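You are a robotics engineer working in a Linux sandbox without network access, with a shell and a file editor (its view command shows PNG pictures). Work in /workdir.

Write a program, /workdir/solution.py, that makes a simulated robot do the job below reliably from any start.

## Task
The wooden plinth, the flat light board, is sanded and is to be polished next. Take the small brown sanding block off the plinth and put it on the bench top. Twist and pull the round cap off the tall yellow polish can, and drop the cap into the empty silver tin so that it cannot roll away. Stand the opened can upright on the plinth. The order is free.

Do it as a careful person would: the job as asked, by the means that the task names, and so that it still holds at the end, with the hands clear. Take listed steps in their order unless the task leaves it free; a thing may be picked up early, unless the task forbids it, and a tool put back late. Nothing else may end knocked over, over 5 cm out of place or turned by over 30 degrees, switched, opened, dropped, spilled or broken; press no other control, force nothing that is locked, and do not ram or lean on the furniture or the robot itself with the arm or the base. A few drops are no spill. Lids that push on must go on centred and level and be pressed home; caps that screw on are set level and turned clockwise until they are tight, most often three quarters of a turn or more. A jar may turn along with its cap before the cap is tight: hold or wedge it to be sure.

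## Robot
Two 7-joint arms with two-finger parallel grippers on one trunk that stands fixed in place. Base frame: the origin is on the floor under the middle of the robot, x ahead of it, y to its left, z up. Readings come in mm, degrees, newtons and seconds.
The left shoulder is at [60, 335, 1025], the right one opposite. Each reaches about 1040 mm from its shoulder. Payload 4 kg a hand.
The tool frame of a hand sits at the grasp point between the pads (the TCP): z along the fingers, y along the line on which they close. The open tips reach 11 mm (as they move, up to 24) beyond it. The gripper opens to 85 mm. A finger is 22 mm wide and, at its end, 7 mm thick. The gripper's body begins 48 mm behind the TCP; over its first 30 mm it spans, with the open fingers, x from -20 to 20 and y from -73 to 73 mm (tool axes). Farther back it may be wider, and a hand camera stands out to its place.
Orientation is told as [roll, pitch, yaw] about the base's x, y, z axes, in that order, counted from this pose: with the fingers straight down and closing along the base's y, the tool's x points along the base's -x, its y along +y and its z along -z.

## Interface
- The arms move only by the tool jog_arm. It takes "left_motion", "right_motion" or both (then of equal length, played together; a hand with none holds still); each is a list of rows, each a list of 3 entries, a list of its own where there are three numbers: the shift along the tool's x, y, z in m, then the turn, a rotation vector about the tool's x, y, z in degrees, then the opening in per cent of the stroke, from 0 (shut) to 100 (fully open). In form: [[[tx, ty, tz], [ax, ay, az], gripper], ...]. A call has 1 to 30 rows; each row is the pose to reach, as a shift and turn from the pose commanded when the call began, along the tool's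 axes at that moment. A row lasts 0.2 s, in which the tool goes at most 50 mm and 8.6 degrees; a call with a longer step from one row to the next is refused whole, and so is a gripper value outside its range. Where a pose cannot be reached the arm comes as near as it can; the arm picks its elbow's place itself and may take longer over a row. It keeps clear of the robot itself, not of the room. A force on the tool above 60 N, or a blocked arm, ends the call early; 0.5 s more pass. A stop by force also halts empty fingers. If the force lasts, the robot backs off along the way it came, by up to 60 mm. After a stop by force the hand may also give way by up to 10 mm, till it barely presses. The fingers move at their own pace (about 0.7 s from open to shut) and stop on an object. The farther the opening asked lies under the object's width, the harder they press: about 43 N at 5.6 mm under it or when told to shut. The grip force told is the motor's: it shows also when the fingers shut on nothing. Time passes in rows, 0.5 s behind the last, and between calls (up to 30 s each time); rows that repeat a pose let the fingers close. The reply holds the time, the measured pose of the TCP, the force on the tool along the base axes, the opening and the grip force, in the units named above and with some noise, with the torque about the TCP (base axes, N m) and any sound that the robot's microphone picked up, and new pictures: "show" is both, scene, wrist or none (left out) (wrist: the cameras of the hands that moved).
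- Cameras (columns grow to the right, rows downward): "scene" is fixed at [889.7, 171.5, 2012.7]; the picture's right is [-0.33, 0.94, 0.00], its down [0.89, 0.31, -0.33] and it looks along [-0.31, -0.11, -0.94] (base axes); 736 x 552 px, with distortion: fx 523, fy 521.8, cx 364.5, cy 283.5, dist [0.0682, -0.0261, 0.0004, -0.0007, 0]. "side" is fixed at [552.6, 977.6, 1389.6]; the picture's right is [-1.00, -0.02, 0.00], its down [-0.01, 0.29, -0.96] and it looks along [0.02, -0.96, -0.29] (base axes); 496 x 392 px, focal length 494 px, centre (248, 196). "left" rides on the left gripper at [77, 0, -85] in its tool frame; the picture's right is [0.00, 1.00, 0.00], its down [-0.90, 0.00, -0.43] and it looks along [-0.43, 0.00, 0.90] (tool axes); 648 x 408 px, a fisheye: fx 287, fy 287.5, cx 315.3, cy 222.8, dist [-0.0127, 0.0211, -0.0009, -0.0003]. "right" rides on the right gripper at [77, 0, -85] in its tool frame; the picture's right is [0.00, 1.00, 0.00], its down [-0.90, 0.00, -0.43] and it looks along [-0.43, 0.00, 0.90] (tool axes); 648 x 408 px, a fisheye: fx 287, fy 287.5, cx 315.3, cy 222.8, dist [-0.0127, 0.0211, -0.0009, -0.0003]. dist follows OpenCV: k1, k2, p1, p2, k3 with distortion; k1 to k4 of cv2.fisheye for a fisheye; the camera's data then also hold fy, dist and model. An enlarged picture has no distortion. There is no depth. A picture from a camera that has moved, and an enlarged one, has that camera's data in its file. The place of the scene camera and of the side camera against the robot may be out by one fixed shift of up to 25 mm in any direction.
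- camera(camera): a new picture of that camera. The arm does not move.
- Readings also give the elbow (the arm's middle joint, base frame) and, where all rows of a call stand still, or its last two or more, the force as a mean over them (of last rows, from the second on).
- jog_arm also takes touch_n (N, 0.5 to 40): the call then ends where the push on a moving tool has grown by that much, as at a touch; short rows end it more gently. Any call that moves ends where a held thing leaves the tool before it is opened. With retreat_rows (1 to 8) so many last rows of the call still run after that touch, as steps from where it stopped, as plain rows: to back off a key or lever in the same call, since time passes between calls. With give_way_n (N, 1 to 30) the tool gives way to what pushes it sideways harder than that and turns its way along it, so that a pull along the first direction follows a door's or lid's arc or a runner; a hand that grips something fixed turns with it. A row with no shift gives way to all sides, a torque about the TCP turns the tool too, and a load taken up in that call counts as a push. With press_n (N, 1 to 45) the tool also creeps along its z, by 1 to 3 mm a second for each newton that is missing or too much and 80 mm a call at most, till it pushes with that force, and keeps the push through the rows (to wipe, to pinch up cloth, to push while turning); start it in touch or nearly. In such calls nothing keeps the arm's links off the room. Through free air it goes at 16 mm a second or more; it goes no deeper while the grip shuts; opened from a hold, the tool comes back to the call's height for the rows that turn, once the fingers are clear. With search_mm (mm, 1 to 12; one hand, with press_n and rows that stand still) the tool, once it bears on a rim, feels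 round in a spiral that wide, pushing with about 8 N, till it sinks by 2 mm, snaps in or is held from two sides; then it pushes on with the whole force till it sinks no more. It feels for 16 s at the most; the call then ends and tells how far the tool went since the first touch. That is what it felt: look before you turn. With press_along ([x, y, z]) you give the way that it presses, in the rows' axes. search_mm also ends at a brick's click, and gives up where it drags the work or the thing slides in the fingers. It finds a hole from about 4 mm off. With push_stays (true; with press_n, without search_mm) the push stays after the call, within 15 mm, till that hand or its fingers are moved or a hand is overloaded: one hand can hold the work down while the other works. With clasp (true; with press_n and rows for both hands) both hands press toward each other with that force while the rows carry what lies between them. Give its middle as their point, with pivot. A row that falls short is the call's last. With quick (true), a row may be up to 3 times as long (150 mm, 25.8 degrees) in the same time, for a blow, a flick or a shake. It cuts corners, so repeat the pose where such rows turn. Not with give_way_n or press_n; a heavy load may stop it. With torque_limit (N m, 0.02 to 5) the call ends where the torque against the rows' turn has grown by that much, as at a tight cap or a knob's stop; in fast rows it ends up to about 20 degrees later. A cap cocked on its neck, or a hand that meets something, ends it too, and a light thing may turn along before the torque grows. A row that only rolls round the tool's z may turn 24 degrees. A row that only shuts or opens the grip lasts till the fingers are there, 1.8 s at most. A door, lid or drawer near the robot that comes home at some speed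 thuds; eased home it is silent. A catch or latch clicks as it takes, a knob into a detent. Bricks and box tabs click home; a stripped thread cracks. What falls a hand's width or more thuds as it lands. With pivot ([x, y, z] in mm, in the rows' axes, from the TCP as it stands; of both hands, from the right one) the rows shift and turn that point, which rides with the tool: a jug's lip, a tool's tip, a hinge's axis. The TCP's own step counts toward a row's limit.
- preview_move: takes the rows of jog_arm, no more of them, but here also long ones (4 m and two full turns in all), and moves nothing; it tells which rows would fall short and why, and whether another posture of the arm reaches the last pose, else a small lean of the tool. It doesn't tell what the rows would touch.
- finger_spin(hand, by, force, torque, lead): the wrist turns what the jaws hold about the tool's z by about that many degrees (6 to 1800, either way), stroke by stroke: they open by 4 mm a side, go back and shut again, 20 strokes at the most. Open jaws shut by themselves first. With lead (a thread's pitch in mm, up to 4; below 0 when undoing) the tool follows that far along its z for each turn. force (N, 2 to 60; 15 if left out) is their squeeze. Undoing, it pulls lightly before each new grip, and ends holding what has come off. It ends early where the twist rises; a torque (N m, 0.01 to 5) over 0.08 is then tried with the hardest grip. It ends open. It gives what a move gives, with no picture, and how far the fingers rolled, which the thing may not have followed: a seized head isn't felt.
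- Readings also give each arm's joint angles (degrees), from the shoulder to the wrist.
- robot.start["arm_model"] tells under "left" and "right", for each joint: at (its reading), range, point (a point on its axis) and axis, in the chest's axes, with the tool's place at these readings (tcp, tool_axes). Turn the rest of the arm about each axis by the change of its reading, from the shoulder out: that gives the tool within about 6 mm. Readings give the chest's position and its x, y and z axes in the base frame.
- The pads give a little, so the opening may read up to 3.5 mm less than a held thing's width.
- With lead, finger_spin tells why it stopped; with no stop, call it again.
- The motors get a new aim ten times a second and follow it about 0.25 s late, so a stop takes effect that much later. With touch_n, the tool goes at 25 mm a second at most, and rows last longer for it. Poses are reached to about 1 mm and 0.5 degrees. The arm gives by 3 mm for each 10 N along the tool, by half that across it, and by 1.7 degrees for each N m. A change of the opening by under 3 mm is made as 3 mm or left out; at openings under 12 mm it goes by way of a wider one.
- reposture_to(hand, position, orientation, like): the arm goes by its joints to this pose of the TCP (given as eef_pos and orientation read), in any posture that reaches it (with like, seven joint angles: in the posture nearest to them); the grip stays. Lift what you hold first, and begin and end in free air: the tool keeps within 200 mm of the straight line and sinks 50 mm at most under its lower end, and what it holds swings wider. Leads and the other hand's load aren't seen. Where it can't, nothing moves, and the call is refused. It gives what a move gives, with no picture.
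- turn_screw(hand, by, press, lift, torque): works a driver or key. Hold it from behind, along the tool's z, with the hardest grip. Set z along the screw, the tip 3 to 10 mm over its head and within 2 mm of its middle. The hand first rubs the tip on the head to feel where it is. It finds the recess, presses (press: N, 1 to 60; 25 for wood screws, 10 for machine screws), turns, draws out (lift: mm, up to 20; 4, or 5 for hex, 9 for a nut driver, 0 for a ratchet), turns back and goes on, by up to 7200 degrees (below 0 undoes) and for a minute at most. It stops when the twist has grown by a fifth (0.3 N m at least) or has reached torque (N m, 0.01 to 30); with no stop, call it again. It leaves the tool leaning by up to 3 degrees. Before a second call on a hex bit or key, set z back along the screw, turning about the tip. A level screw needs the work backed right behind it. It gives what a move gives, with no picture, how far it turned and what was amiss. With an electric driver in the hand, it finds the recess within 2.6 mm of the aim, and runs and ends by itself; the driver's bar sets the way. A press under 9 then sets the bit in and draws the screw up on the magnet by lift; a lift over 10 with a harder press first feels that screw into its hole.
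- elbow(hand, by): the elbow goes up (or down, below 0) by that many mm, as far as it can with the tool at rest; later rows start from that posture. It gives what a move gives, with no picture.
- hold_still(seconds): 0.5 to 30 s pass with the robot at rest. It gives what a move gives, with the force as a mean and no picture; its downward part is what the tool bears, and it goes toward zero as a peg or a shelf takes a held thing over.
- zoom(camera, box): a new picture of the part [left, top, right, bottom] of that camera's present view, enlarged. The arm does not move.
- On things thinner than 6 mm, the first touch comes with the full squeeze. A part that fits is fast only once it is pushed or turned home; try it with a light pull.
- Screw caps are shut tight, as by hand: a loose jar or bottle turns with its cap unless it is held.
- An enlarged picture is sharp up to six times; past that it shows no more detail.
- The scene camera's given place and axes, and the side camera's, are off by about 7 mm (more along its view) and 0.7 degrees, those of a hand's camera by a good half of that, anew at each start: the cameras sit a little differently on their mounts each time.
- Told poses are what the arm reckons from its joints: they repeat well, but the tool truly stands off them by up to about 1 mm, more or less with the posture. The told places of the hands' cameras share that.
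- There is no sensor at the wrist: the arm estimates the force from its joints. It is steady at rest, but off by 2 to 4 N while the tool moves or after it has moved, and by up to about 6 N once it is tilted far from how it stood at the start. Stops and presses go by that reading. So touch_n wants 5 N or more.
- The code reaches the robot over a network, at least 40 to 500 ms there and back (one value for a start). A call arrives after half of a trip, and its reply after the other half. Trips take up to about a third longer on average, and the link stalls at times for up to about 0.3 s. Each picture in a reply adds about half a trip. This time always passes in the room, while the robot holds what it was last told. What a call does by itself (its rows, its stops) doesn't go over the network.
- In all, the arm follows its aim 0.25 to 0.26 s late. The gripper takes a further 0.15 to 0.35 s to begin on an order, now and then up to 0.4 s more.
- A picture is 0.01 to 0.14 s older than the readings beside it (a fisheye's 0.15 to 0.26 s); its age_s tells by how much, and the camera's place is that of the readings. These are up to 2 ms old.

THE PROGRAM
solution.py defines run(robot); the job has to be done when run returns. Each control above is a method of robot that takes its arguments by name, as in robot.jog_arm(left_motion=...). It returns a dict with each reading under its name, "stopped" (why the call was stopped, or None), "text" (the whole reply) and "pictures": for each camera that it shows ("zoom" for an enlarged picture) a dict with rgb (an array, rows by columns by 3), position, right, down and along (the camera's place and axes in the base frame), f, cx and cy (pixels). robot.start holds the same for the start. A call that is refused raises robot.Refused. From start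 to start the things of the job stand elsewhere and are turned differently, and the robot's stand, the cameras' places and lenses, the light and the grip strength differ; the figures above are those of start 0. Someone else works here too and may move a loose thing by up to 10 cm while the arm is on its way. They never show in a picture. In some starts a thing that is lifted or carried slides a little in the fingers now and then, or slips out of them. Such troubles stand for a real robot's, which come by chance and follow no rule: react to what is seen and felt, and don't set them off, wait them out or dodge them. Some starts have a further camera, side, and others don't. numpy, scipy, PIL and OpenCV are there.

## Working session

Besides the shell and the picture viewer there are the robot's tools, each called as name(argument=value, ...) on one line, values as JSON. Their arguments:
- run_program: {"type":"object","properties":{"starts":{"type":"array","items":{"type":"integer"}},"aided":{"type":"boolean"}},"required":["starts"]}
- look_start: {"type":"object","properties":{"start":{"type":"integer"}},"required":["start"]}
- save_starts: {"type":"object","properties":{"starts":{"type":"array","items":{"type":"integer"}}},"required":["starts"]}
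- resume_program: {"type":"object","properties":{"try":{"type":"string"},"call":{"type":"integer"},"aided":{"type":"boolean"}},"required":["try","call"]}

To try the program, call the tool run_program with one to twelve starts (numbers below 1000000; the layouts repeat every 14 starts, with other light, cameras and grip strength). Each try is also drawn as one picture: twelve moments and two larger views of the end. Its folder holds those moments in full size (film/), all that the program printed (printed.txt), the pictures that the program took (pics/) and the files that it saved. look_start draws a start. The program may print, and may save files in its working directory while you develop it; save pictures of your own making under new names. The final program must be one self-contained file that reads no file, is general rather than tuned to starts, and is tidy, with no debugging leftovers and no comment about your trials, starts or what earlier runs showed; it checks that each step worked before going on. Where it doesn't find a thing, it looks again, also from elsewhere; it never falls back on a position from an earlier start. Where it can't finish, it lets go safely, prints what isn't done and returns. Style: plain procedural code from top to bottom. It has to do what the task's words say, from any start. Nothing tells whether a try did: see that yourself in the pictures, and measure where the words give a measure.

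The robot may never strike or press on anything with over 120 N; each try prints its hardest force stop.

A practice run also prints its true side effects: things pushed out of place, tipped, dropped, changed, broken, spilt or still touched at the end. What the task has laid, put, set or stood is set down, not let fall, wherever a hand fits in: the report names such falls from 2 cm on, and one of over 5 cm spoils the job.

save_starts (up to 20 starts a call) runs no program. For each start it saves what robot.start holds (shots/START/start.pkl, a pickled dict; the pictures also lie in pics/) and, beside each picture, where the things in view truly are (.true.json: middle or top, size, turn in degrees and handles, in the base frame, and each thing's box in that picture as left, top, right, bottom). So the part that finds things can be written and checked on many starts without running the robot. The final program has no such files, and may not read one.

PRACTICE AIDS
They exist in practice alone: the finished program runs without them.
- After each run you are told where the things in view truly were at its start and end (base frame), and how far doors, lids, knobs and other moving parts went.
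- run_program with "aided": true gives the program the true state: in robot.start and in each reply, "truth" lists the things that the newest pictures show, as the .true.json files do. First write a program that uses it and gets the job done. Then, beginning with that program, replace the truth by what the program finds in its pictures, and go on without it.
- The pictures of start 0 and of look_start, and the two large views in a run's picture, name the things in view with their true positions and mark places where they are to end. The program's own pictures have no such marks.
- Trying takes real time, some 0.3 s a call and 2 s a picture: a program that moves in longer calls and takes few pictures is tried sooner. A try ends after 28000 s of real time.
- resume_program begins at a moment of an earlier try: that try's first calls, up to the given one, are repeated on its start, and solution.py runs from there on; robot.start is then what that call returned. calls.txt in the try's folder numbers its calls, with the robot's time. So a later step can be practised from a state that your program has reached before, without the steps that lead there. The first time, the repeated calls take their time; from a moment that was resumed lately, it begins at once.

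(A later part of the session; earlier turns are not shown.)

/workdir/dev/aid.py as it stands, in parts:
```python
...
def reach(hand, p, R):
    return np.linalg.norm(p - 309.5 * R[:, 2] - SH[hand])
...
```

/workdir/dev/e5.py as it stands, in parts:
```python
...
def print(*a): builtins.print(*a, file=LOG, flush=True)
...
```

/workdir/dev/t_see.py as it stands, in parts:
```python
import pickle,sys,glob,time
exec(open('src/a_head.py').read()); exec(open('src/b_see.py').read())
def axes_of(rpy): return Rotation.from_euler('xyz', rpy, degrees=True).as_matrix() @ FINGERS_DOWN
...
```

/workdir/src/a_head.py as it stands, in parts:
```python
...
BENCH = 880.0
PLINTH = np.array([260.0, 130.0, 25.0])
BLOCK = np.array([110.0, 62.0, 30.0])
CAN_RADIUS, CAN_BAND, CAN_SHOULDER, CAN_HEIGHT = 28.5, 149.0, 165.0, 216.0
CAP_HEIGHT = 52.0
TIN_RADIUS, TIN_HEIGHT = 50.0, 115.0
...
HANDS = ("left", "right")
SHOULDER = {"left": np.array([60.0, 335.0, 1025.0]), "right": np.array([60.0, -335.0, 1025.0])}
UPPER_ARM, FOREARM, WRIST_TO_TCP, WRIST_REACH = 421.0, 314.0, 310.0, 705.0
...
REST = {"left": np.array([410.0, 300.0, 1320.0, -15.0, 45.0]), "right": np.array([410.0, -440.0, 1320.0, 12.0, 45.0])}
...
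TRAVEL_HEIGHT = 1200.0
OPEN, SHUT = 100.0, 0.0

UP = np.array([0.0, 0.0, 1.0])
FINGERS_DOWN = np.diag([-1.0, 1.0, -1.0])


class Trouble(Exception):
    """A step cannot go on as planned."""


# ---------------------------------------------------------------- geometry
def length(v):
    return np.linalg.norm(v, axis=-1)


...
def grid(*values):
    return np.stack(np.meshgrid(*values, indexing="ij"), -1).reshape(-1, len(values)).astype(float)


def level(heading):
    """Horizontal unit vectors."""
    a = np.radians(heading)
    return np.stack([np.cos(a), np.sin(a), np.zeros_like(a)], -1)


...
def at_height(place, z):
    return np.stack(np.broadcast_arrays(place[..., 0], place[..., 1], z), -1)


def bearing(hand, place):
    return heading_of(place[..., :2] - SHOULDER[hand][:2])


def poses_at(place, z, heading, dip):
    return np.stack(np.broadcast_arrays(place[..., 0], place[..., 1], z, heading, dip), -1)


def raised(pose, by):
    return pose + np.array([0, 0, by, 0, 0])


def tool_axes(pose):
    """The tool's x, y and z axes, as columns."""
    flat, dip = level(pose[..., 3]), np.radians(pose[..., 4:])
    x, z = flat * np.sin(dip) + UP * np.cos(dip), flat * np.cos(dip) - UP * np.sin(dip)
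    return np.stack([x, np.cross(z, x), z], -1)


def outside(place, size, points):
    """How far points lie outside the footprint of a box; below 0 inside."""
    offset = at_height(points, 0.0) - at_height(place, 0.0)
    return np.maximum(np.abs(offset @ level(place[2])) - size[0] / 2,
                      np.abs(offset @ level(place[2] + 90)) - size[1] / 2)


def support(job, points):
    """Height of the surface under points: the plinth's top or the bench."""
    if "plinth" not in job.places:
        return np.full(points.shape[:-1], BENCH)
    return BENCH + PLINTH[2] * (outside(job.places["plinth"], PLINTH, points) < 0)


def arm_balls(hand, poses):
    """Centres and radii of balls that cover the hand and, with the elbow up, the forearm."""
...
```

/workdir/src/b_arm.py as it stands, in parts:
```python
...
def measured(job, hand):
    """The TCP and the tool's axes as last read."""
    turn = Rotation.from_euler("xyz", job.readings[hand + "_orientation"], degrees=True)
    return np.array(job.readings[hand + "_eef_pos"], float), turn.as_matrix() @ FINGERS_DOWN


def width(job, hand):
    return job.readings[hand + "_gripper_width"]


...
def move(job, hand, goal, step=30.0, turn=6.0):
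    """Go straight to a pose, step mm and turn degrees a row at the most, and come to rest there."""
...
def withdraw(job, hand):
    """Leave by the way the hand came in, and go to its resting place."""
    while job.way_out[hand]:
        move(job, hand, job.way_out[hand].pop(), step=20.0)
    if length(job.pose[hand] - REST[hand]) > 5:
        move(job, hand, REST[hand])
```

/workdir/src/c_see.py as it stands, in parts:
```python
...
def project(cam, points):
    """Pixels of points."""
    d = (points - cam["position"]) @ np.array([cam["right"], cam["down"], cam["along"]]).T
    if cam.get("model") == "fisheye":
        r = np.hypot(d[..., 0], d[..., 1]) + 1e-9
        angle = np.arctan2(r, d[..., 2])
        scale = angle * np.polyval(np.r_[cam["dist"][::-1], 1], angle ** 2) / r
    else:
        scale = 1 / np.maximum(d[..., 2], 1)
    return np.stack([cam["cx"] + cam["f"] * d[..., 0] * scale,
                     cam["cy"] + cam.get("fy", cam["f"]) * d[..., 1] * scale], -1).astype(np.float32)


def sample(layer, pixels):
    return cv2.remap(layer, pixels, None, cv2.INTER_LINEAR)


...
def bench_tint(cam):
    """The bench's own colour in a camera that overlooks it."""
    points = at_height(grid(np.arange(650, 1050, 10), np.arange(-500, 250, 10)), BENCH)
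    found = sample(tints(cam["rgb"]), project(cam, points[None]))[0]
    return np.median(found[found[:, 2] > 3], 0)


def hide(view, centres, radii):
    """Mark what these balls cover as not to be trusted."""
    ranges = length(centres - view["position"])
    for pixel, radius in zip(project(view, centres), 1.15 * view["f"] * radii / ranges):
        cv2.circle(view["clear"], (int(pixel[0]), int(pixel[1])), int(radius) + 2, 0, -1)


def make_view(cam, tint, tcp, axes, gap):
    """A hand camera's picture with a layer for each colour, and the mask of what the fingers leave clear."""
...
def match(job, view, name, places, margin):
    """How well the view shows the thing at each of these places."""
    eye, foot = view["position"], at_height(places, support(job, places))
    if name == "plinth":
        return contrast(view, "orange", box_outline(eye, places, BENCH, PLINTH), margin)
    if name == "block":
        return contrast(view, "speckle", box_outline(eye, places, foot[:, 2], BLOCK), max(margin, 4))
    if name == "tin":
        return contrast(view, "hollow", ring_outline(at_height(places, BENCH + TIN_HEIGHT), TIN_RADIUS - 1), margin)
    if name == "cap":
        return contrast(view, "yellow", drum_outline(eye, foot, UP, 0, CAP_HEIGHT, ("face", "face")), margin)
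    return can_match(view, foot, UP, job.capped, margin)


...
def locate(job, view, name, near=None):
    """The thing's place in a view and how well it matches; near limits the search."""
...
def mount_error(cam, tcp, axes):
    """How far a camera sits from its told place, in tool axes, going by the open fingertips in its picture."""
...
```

```bash
cd /workdir; python3 - <<'E'
s=open('src/c_see.py').read()
s=s.replace("np.polyval(np.r_[cam[\"dist\"][::-1], 1], angle ** 2)","np.polyval(np.r_[cam[\"dist\"][::-1], 1], np.minimum(angle, 1.5) ** 2)")
open('src/c_see.py','w').write(s)
s=open('src/a_head.py').read()
s=s.replace('''OPEN, SHUT = 100.0, 0.0
''','''OPEN, SHUT = 100.0, 0.0

# How the job is done.
BLOCK_SEAT, LOW_SEAT, HIGH_SEAT, CAP_SEAT = 23.0, 70.0, 150.0, 28.0  # the TCP above a held thing's foot
TWIST = 45.0
LEAST_ROOM = 12.0
CLUTTER_TOP = BENCH + 220.0
MAP_X, MAP_Y = np.arange(400.0, 1250.0, 5.0), np.arange(-1100.0, 650.0, 5.0)
LEAST_MATCH = {"plinth": 0.45, "block": 0.45, "can": 0.5, "tin": 0.42, "cap": 0.4}
''')
open('src/a_head.py','w').write(s)
E
cat > src/d_find.py <<'E'


# ---------------------------------------------------------------- finding things

def other(hand):
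    return HANDS[1 - HANDS.index(hand)]


def look(job, hand):
    """A new view from a hand's camera, its place corrected by the fingertips that it has seen."""
    cam = dict(job.robot.camera(camera=hand)["pictures"][hand])
    tcp, axes = measured(job, hand)
    if hand not in job.tint:
        job.tint[hand] = bench_tint(cam)
    errors = job.mount_errors[hand]
    if width(job, hand) > 83 and len(errors) < 5:
        error, quality = mount_error(cam, tcp, axes)
        if quality > 0.5:
            errors.append(error)
    if errors:
        cam["position"] = cam["position"] + axes @ np.median(errors, 0)
    view = make_view(cam, job.tint[hand], tcp, axes, width(job, hand))
    hide(view, *arm_balls(other(hand), job.pose[other(hand)]))
    if job.held[hand] == "cap":
        hide(view, tcp[None] + 15 * UP, np.array([30.0]))
    return view


def see(job, views, name, near=None, least=0.0):
    """Note the thing's place from the view that shows it best; tells whether any does."""
    found = []
    for view in views:
        if name == "cap":
            view = dict(view, clear=view["clear"].copy())
            hide(view, at_height(job.places["can"], support(job, job.places["can"]) + np.arange(0, 180, 20)),
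                 np.full(9, CAN_RADIUS + 4))
        place, quality = locate(job, view, name, near)
        distance = length(at_height(place, BENCH) - view["position"])
        if quality > max(LEAST_MATCH[name], least) and (name != "block" or distance < 560):
            found.append((quality - distance / 2500, place))
    if found:
        job.places[name] = max(found, key=lambda entry: entry[0])[1]
    return bool(found)


def find(job, name, likely=()):
    """Look for a thing from close above: first at the likely places, then along the whole bench."""
    for spot in list(likely) + list(grid([760], [200, -50, -300, -550])):
        hand = "left" if spot[1] > -160 else "right"
        heading = bearing(hand, spot) / 2
        pose = poses_at(spot[:2] - 120 * level(heading)[:2], TRAVEL_HEIGHT, heading, 40.0)
        while reach_left(hand, pose) < 0:
            pose[:2] -= 10 * level(bearing(hand, pose))[:2]
        withdraw(job, other(hand))
        move(job, hand, pose)
        views = [look(job, hand)]
        if see(job, views, name, np.r_[spot[:2], 0], 0.6) or see(job, views, name):
            return
    raise Trouble(f"the {name} is nowhere to be seen")


def map_bench(job, views):
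    """Note the bench's edges, and how far each spot on it is from things that are no part of the job."""
    points = at_height(grid(MAP_X, MAP_Y), BENCH).reshape(len(MAP_X), len(MAP_Y), 3)
    seen, wood, strange = [], [], []
    for view in views:
        pixels = project(view, points)
        seen.append(sample(view["clear"], pixels) > 0.5)
        wood.append(seen[-1] & (sample(view["wood"] + view["orange"], pixels) > 0.5))
        strange.append(~seen[-1] | (cv2.blur(sample(view["grey"], pixels), (3, 3)) > 0.3))
    wood = np.any(wood, 0)
    rows = np.flatnonzero(wood[:, (MAP_Y > -500) & (MAP_Y < 250)].mean(1) > 0.6)
    columns = np.flatnonzero(wood[(MAP_X > 620) & (MAP_X < 1000)].mean(0) > 0.25)
    if len(rows) < 40 or len(columns) < 100:
        raise Trouble("the bench is not to be seen")
    job.bench = np.array([[MAP_X[rows[0]], MAP_Y[columns[0]]], [MAP_X[rows[-1]], MAP_Y[columns[-1]]]])
    clutter = np.all(strange, 0) & np.any(seen, 0) & (from_edge(job, points) > 15)
    for name, radius in (("tin", 90), ("can", 55)):
        clutter &= length(points[..., :2] - job.places[name][:2]) > radius
    clutter = cv2.morphologyEx(clutter.astype(np.uint8), cv2.MORPH_OPEN, np.ones((8, 8)))
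    job.clutter = 5 * cv2.distanceTransform(1 - clutter, cv2.DIST_L2, 5) - 25


def survey(job):
    """Take in the whole bench from the hands' resting places."""
    views = [look(job, hand) for hand in HANDS]
    if job.capped and "can" in job.places:
        job.capped = looks_capped(job, views)
    for name in ("plinth", "can") + (() if job.cap_in_tin else ("tin",)):
        if not see(job, views, name):
            find(job, name, [job.places[name]] if name in job.places else [])
    map_bench(job, views)


def looks_capped(job, views):
    quality = {}
    for capped in (True, False):
        trial = SimpleNamespace(places=job.places, capped=capped)
        quality[capped] = max(locate(trial, view, "can")[1] for view in views)
    return quality[True] + 0.05 > quality[False]


def cap_seen_in_tin(job, view):
    """Whether a view from above the tin shows the cap's yellow in it."""
    spots = grid(*[np.arange(-40, 41, 4)] * 2)
    points = at_height(job.places["tin"][:2] + spots[length(spots) < 42], BENCH + CAP_HEIGHT)
    return sample(view["yellow"] * (1 - view["hollow"]), project(view, points[None])).mean() > 0.12
E
cat > src/e_plan.py <<'E'


# ---------------------------------------------------------------- planning

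def from_edge(job, points):
    """How far points lie within the bench's edges."""
    return np.minimum(points[..., :2] - job.bench[0], job.bench[1] - points[..., :2]).min(-1)


def reach_left(hand, poses):
    wrist = poses[..., :3] - WRIST_TO_TCP * tool_axes(poses)[..., 2]
    return WRIST_REACH - length(wrist - SHOULDER[hand])


def gap(job, points, skip=()):
    """How far points are from the things on the bench. Heights are known well, so they count as more."""
    row = np.clip(np.searchsorted(MAP_X, points[..., 0]), 0, len(MAP_X) - 1)
    column = np.clip(np.searchsorted(MAP_Y, points[..., 1]), 0, len(MAP_Y) - 1)
    shapes = [(job.clutter[row, column], CLUTTER_TOP)]
    for name, place in job.places.items():
        if name in skip:
            continue
        foot = BENCH if name == "plinth" else support(job, place)
        if name in ("plinth", "block"):
            size = PLINTH if name == "plinth" else BLOCK
            shapes.append((outside(place, size, points), foot + size[2]))
        else:
            radius, height = {"can": (CAN_RADIUS, CAN_HEIGHT), "tin": (TIN_RADIUS, TIN_HEIGHT),
                              "cap": (CAN_RADIUS + 8, CAP_HEIGHT + 5)}[name]
            shapes.append((length(points[..., :2] - place[:2]) - radius, foot + height))
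    return np.min([np.hypot(np.maximum(side, 0), np.maximum(points[..., 2] - top + 12, 0)) for side, top in shapes], 0)


def filled(ways, count):
    """Ways with more poses put in between their stops."""
    share = np.linspace(0, 1, count + 1)[1:, None]
    legs = [ways[:, n, None] * (1 - share) + ways[:, n + 1, None] * share for n in range(ways.shape[1] - 1)]
    return np.concatenate([ways[:, :1]] + legs, 1)


def room(job, hand, ways, skip=()):
    """The least room that the arm has along each way; below 0 also where it does not reach."""
    centres, radii = arm_balls(hand, ways)
    least = (gap(job, centres, skip) - radii).min((1, 2))
    if job.held[other(hand)]:
        for centre, radius in zip(*arm_balls(other(hand), job.pose[other(hand)])):
            least = np.minimum(least, (length(centres - centre) - radii - radius + 8).min((1, 2)))
    return np.where(reach_left(hand, ways).min(1) < 0, -100, least)


def way_in(grasps):
    """The stops on the way to each grasp: level for a flat hand, else along the fingers."""
    slope = poses_at(grasps, 0, grasps[:, 3], np.where(grasps[:, 4] < 28, 0, grasps[:, 4]))
    ways = np.repeat(grasps[:, None], 6, 1)
    ways[..., :3] -= np.array([170, 135, 100, 70, 45, 0])[:, None] * tool_axes(slope)[:, None, :, 2]
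    ways[:, 0, 2] = np.maximum(ways[:, 0, 2], TRAVEL_HEIGHT)
    return ways


def choose(ways, rooms, cost, what):
    """The way that has enough room and best combines more room with a low cost."""
    if not np.any(rooms > LEAST_ROOM):
        raise Trouble(f"there is no room to {what}")
    return ways[np.where(rooms > LEAST_ROOM, np.minimum(rooms, 35) - cost, -np.inf).argmax()]


def plan_pick(job, hand, name):
    """The way to the block, across its width, or to the loose cap; as steep as reach and room allow."""
    place = job.places[name]
    headings = (place[2] + np.array([90, 270, 450])) % 540 - 270 if name == "block" else np.arange(-80, 81, 10)
    if name == "block":
        headings = (place[2] + 90) % 180 - np.array([270, 90, -90])
    heading, dip = grid(headings, np.arange(30, 76, 5)).T
    ways = way_in(poses_at(place, support(job, place) + (BLOCK_SEAT if name == "block" else CAP_SEAT), heading, dip))
    swing = np.abs(heading - bearing(hand, place))
    rooms = np.where(swing < 110, room(job, hand, filled(ways, 3), (name,)), -100)
    return choose(ways, rooms, 0.2 * np.abs(dip - 55) + 0.1 * swing, f"take the {name}")


def plan_can(job):
    """The left hand's way to the can: low down from the side, or else high up, over its neighbours."""
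    place = job.places["can"]
    swing, high = grid(np.arange(-60, 61, 5), [0, 1]).T
    ways = way_in(poses_at(place, support(job, place) + np.where(high, HIGH_SEAT, LOW_SEAT),
                           bearing("left", place) + swing, 15 + 10 * high))
    return choose(ways, room(job, "left", filled(ways, 3), ("can",)), 0.15 * np.abs(swing) + 25 * high, "take the can")


def twist_ways(place, headings, dips):
    """The right hand's ways to the cap on the can, with the twist and the pull added."""
    ways = way_in(poses_at(place, BENCH + CAN_HEIGHT - CAP_HEIGHT + CAP_SEAT, headings, dips))
    twisted = ways[:, -1:] + np.array([0, 0, 0, TWIST + 10, 0])
    return np.concatenate([ways, twisted, raised(twisted, 60)], 1)


def plan_twist(job):
    place = job.places["can"]
    swing, dip = grid(np.arange(-70, 11, 5), np.arange(45, 66, 5)).T
    ways = twist_ways(place, bearing("right", place) + swing, dip)
    rooms = room(job, "right", filled(ways, 3), ("can",))
    return choose(ways, rooms, 0.15 * np.abs(swing + 25) + 0.3 * np.abs(dip - 52), "twist the cap")[:-2]


def plan_tin(job, hand):
    """The way that brings the held cap into the tin's mouth."""
    place, now = job.places["tin"], job.pose[hand]
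    swing, dip = grid(np.arange(-60, 61, 10), now[4] - np.arange(0, 31, 5)).T
    heading = bearing(hand, place) + swing
    ways = np.repeat(poses_at(place, BENCH + TIN_HEIGHT + 22, heading, dip)[:, None], 4, 1)
    ways[..., 2] += [115, 105, 50, 0]
    ways[:, 0, :3] -= 75 * level(heading)
    start = np.tile(now, (len(ways), 1, 1))
    rooms = np.minimum(room(job, hand, filled(np.concatenate([start, ways], 1), 5)[:, 1:], ("tin",)),
                       np.where(dip > 24, 100, -100))
    return choose(ways, rooms, 0.1 * np.abs(swing) + 0.4 * (now[4] - dip), "bring the cap to the tin")


def plan_carry(job, hand, goals, cost, skip):
    """The stops that take the held thing, at the hand's present height, to one of the goals.

    Each goal is tried straight and by detours. The thing counts as if it had slid down to the bench.
    """
    now, name = job.pose[hand], job.held[hand]
    detours = np.pad(grid(*[np.arange(-200, 201, 50)] * 2), ((0, 0), (0, 3)))
    rated = []
    for index in np.argsort(cost)[:150]:
        goal = poses_at(goals[index], now[2], *goals[index, 3:])
        ways = np.stack(np.broadcast_arrays(now, (now + goal) / 2 + detours, goal), 1)
        path = filled(ways, 8)
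        load = np.minimum(gap(job, at_height(path, BENCH), skip + (name,)), from_edge(job, path))
        load -= 50 if name == "block" else CAN_RADIUS
        rooms = np.minimum(room(job, hand, path[:, 1:], (name,)), load[:, 1:].min(1))
        travel = length(np.diff(ways[..., :2], axis=1)).sum(1)
        merit = np.where(rooms > LEAST_ROOM, np.minimum(rooms, 35) - 0.1 * travel - cost[index], -np.inf)
        if np.isfinite(merit.max()):
            rated.append((merit.max(), ways[merit.argmax(), 1:]))
        if len(rated) == 8:
            break
    if not rated:
        raise Trouble(f"there is no room to carry the {name}")
    return max(rated, key=lambda entry: entry[0])[1]


def plan_bench(job, hand):
    """The carry to a free spot on the bench, well away from its ends and from the can's way to the plinth."""
    now, name = job.pose[hand], job.held[hand]
    spots = grid(np.arange(500, 1050, 25), np.arange(job.bench[0, 1] + 300, job.bench[1, 1] - 300, 25))
    spots = spots[length(spots - now[:2]) < 450]
    goals = np.concatenate([poses_at(spots, BENCH + BLOCK_SEAT, now[3] + turn, now[4]) for turn in (0, -20, 20)])
    ends = at_height(goals, BENCH)[:, None] + np.array([[-25], [25]]) * level(goals[:, 3])[:, None]
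    free = np.minimum(gap(job, ends, (name,)), from_edge(job, ends)).min(1) - 40
    rooms = np.minimum(free, room(job, hand, filled(way_in(goals), 2), (name,)))
    lane = np.linspace(job.places["can"][:2], job.places["plinth"][:2], 12)
    off_lane = length(goals[:, None, :2] - lane).min(1)
    cost = 0.1 * np.abs(goals[:, 3] - now[3]) - np.minimum(rooms, 35) - 0.15 * np.minimum(off_lane, 200)
    cost += 0.05 * length(goals[:, :2] - now[:2])
    return plan_carry(job, hand, goals[rooms > LEAST_ROOM], cost[rooms > LEAST_ROOM], ("plinth",))


def lever(place):
    """The right arm pulls the harder, the nearer to its shoulder the can stands."""
    return length(place[..., :2] - SHOULDER["right"][:2])


def plan_work_spot(job):
    """The carry to a spot near the right shoulder where both hands have room at the can."""
    spots = grid(np.arange(500, 720, 20), np.arange(-420, 80, 20))
    free = np.minimum(gap(job, at_height(spots, BENCH), ("can",)), from_edge(job, spots)) - CAN_RADIUS
    spots = spots[(free > 30) & (lever(spots) < 680) & (length(spots - job.places["tin"][:2]) > 140)]
    swing = np.repeat([-30, -15, 0, 15], len(spots))
    spots = np.tile(spots, (4, 1))
    goals = poses_at(spots, BENCH + LOW_SEAT, bearing("left", spots) + swing, 15)
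    twists = twist_ways(spots, bearing("right", spots) - 30, 55)
    rooms = np.minimum(room(job, "left", filled(way_in(goals), 2), ("can",)),
                       (gap(job, arm_balls("right", twists)[0], ("can",)) - arm_balls("right", twists)[1]).min((1, 2)))
    cost = 0.3 * lever(spots) + 0.15 * np.abs(swing) - np.minimum(rooms, 35)
    goals[:, 4] = job.pose["left"][4]
    return plan_carry(job, "left", goals[rooms > LEAST_ROOM + 8], cost[rooms > LEAST_ROOM + 8], ())


def plan_plinth(job):
    """The carry to the plinth's middle."""
    place, swing = job.places["plinth"], np.arange(-45, 46, 5)
    goals = poses_at(place, BENCH + PLINTH[2] + LOW_SEAT, bearing("left", place) + swing, job.pose["left"][4])
    rooms = room(job, "left", filled(way_in(goals), 2), ("can",))
    cost = 0.15 * np.abs(swing) - np.minimum(rooms, 35)
    return plan_carry(job, "left", goals[rooms > LEAST_ROOM], cost[rooms > LEAST_ROOM], ("plinth",))
E
sed -i '/headings = (place\[2\] + np.array(\[90, 270, 450\]))/d' src/e_plan.py
python3 - <<'E'
s=open('/workdir/src/e_plan.py').read()
s=s.replace('''    if name == "block":
        headings = (place[2] + 90) % 180 - np.array([270, 90, -90])
''','''    headings = (place[2] + 90) % 180 - np.array([270, 90, -90]) if name == "block" else np.arange(-80, 81, 10)
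''')
open('/workdir/src/e_plan.py','w').write(s)
E
cat > dev/t_plan.py <<'E'
import pickle,sys,glob,time
for f in ('a_head','b_arm','c_see','d_find','e_plan'): exec(open(f'src/{f}.py').read())
def newjob(): return SimpleNamespace(places={},capped=True,cap_in_tin=False,tint={},mount_errors={h:[] for h in HANDS},held={h:None for h in HANDS},pose={h:REST[h].copy() for h in HANDS},way_out={h:[] for h in HANDS})
N={'furniture polish can':'can','quench tin':'tin','wooden plinth':'plinth','small sanding block':'block'}
def draw(job,views,marks=()):
    P=at_height(grid(MAP_X,MAP_Y),BENCH).reshape(len(MAP_X),len(MAP_Y),3)
    im=np.maximum(*[sample(v['rgb'],project(v,P)) for v in views])[...,::-1].copy()
    im[(job.clutter<0)]//=2; im[job.clutter<-24]=(0,0,255)
    im=cv2.resize(im,None,fx=2,fy=2)
    px=lambda p:(int((p[1]-MAP_Y[0])/2.5),int((p[0]-MAP_X[0])/2.5))
    cv2.rectangle(im,px(job.bench[0]),px(job.bench[1]),(0,255,0))
    for way,col in marks:
        cv2.polylines(im,[np.array([px(p) for p in way])],False,col,1); cv2.circle(im,px(way[-1]),5,col,1)
    return im[::-1,::-1]
def dry(job):
    marks=[]; o=''; t0=time.time()
    r=lambda w:np.round(w).astype(int).tolist()
    try:
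        for hand in HANDS:
            try: way=plan_pick(job,hand,'block'); break
            except Trouble as e: o+=f'({hand} no) '
        o+=f'blk {r(way[-1])} '; job.pose[hand]=raised(way[-1],15); job.held[hand]='block'
        w=plan_bench(job,hand); o+=f'-> {r(w[-1,[0,1,3]])} '; marks.append((np.vstack([way[-1],w]),(255,0,0))); job.places['block']=w[-1,[0,1,3]]; job.held[hand]=None; job.pose[hand]=REST[hand]
        for k in range(2):
            way=plan_can(job); o+=f'can {r(way[-1])} '; marks.append((way,(0,255,255))); job.pose['left']=way[-1]; job.held['left']='can'
            high=way[-1,2]>1000
            if high or lever(way[-1])>620:
                job.pose['left']=raised(way[-1],15); w=plan_work_spot(job); o+=f'-> {r(w[-1,[0,1,3]])} L{lever(w[-1]):.0f} '; marks.append((np.vstack([way[-1],w]),(0,128,255)))
                job.pose['left']=raised(w[-1],-15); job.places['can']=np.r_[w[-1,:2],0]
            if not high: break
        way=plan_twist(job); o+=f'tw {r(way[-1,3:])} '; marks.append((way,(255,0,255)))
        job.pose['right']=way[-1]+[0,0,60,50,0]; job.held['right']='cap'; job.capped=False
        way=plan_tin(job,'right'); o+=f'tin {r(way[-1,3:])} '; marks.append((way,(255,0,255))); job.held['right']=None
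        way=plan_can(job); job.pose['left']=raised(way[-1],45)
        w=plan_plinth(job); o+=f'pl {r(w[-1,3:])}'; marks.append((np.vstack([way[-1],w]),(255,255,255)))
    except Trouble as e: o+=' TROUBLE '+str(e)
    return o+f' {time.time()-t0:.1f}s',marks
if __name__=='__main__':
  ims=[]
  for f in sorted(glob.glob('runs/007_start*/survey.pkl')):
    d=pickle.load(open(f,'rb')); job=newjob(); job.readings=d['now']
    job.robot=SimpleNamespace(camera=lambda camera:dict(pictures=d['pictures']))
    views=[look(job,h) for h in HANDS]
    T={N[k]:np.r_[t['centre'][:2],0] for k,t in d['truth'].items() if k in N}
    o=f[9:16]
    for n in ('plinth','can','tin'):
        see(job,views,n); o+=f' {n} {(job.places[n]-T[n]).round()} '+str([round(locate(job,v,n)[1],2) for v in views])
    job.capped=False; o+=' open '+str([round(locate(job,v,'can')[1],2) for v in views]); job.capped=True
    map_bench(job,views); print(o,job.bench.ravel(),d['truth']['side bench top']['top'][:2])
    job.places['block']=T['block']
    o,marks=dry(job); print('    ',o); ims.append(draw(job,views,marks))
  while len(ims)%2: ims.append(ims[0]*0)
  cv2.imwrite('view/a.png',np.vstack([np.hstack(ims[i:i+2]) for i in range(0,len(ims),2)]))
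E
python3 dev/t_plan.py
```

```text
start12 plinth [0. 0. 0.] [0.93, 0.72] can [2. 3. 0.] [0.73, 0.81] tin [ 5. -2.  0.] [0.51, 0.68] open [0.65, 0.62] [ 510. -980. 1215.  550.] [888.0, -320.0]
     blk [870, 212, 928, 0, 55] -> [625, 195, 0] can [669, -16, 950, -30, 15] -> [580, -260, -49] L525 tw [-62, 55] tin [4, 40] pl [6, 15] 0.3s
start13 plinth [4. 1. 0.] [0.96, 0.82] can [-5. -5.  0.] [0.73, 0.75] tin [-6. -5.  0.] [0.62, 0.56] open [0.57, 0.65] [  490. -1015.  1160.   610.] [838.0, -370.0]
     blk [785, 50, 928, 0, 55] -> [875, 210, 0] can [751, -328, 1030, -59, 25] -> [560, -420, -41] L507 can [560, -420, 950, -46, 15] tw [-65, 55] tin [-1, 55]  TROUBLE there is no room to carry the can 0.3s
start14 plinth [0. 0. 0.] [0.95, 0.84] can [-4.  4.  0.] [0.8, 0.73] tin [ 0. -3.  0.] [0.56, 0.59] open [0.67, 0.65] [  490. -1005.  1245.   600.] [838.0, -370.0]
     blk [820, 110, 928, 0, 55] -> [600, 170, 20] can [564, -168, 950, -45, 15] tw [-52, 55] tin [5, 50] pl [-11, 15] 0.2s
start15 plinth [ 1. -0.  0.] [0.85, 0.63] can [-7.  3.  0.] [0.76, 0.76] tin [-4.  4.  0.] [0.62, 0.53] open [0.68, 0.7] [ 485. -955. 1245.  555.] [838.0, -320.0]
     blk [820, 231, 928, 0, 55] -> [650, 70, 0] can [838, 109, 950, -11, 15] -> [560, -320, -38] L500 tw [-58, 55] tin [11, 55] pl [7, 15] 0.3s
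start16 plinth [ 6. -5.  0.] [0.9, 0.91] can [4. 9. 0.] [0.77, 0.87] tin [1. 2. 0.] [0.63, 0.73] open [0.57, 0.65] [  485. -1000.  1245.   555.] [838.0, -320.0]
     blk [820, -6, 928, 0, 50] -> [775, 175, 0] can [839, -221, 950, -31, 15] -> [560, -300, -52] L501 tw [-66, 55] tin [-15, 55] pl [-24, 15] 0.3s
start18 plinth [8. 2. 0.] [0.9, 0.59] can [ 8. -5.  0.] [0.82, 0.79] tin [  2. -11.   0.] [0.82, 0.64] open [0.62, 0.66] [ 470. -980. 1245.  560.] [788.0, -320.0]
     blk [770, 214, 928, 0, 55] -> [575, 70, 0] can [750, 51, 950, 33, 15] -> [540, -140, -45] L518 tw [-48, 55] tin [-23, 55] pl [1, 15] 0.3s
start20 plinth [2. 8. 1.] [0.89, 0.61] can [4. 5. 0.] [0.82, 0.75] tin [-3.  3.  0.] [0.43, 0.58] open [0.63, 0.62] [  485. -1005.  1245.   610.] [838.0, -370.0]
     blk [820, 105, 928, 0, 55] -> [600, 145, 0] can [663, -43, 950, -32, 15] -> [560, -260, -50] L506 tw [-61, 55] tin [13, 55] pl [-11, 15] 0.3s
```

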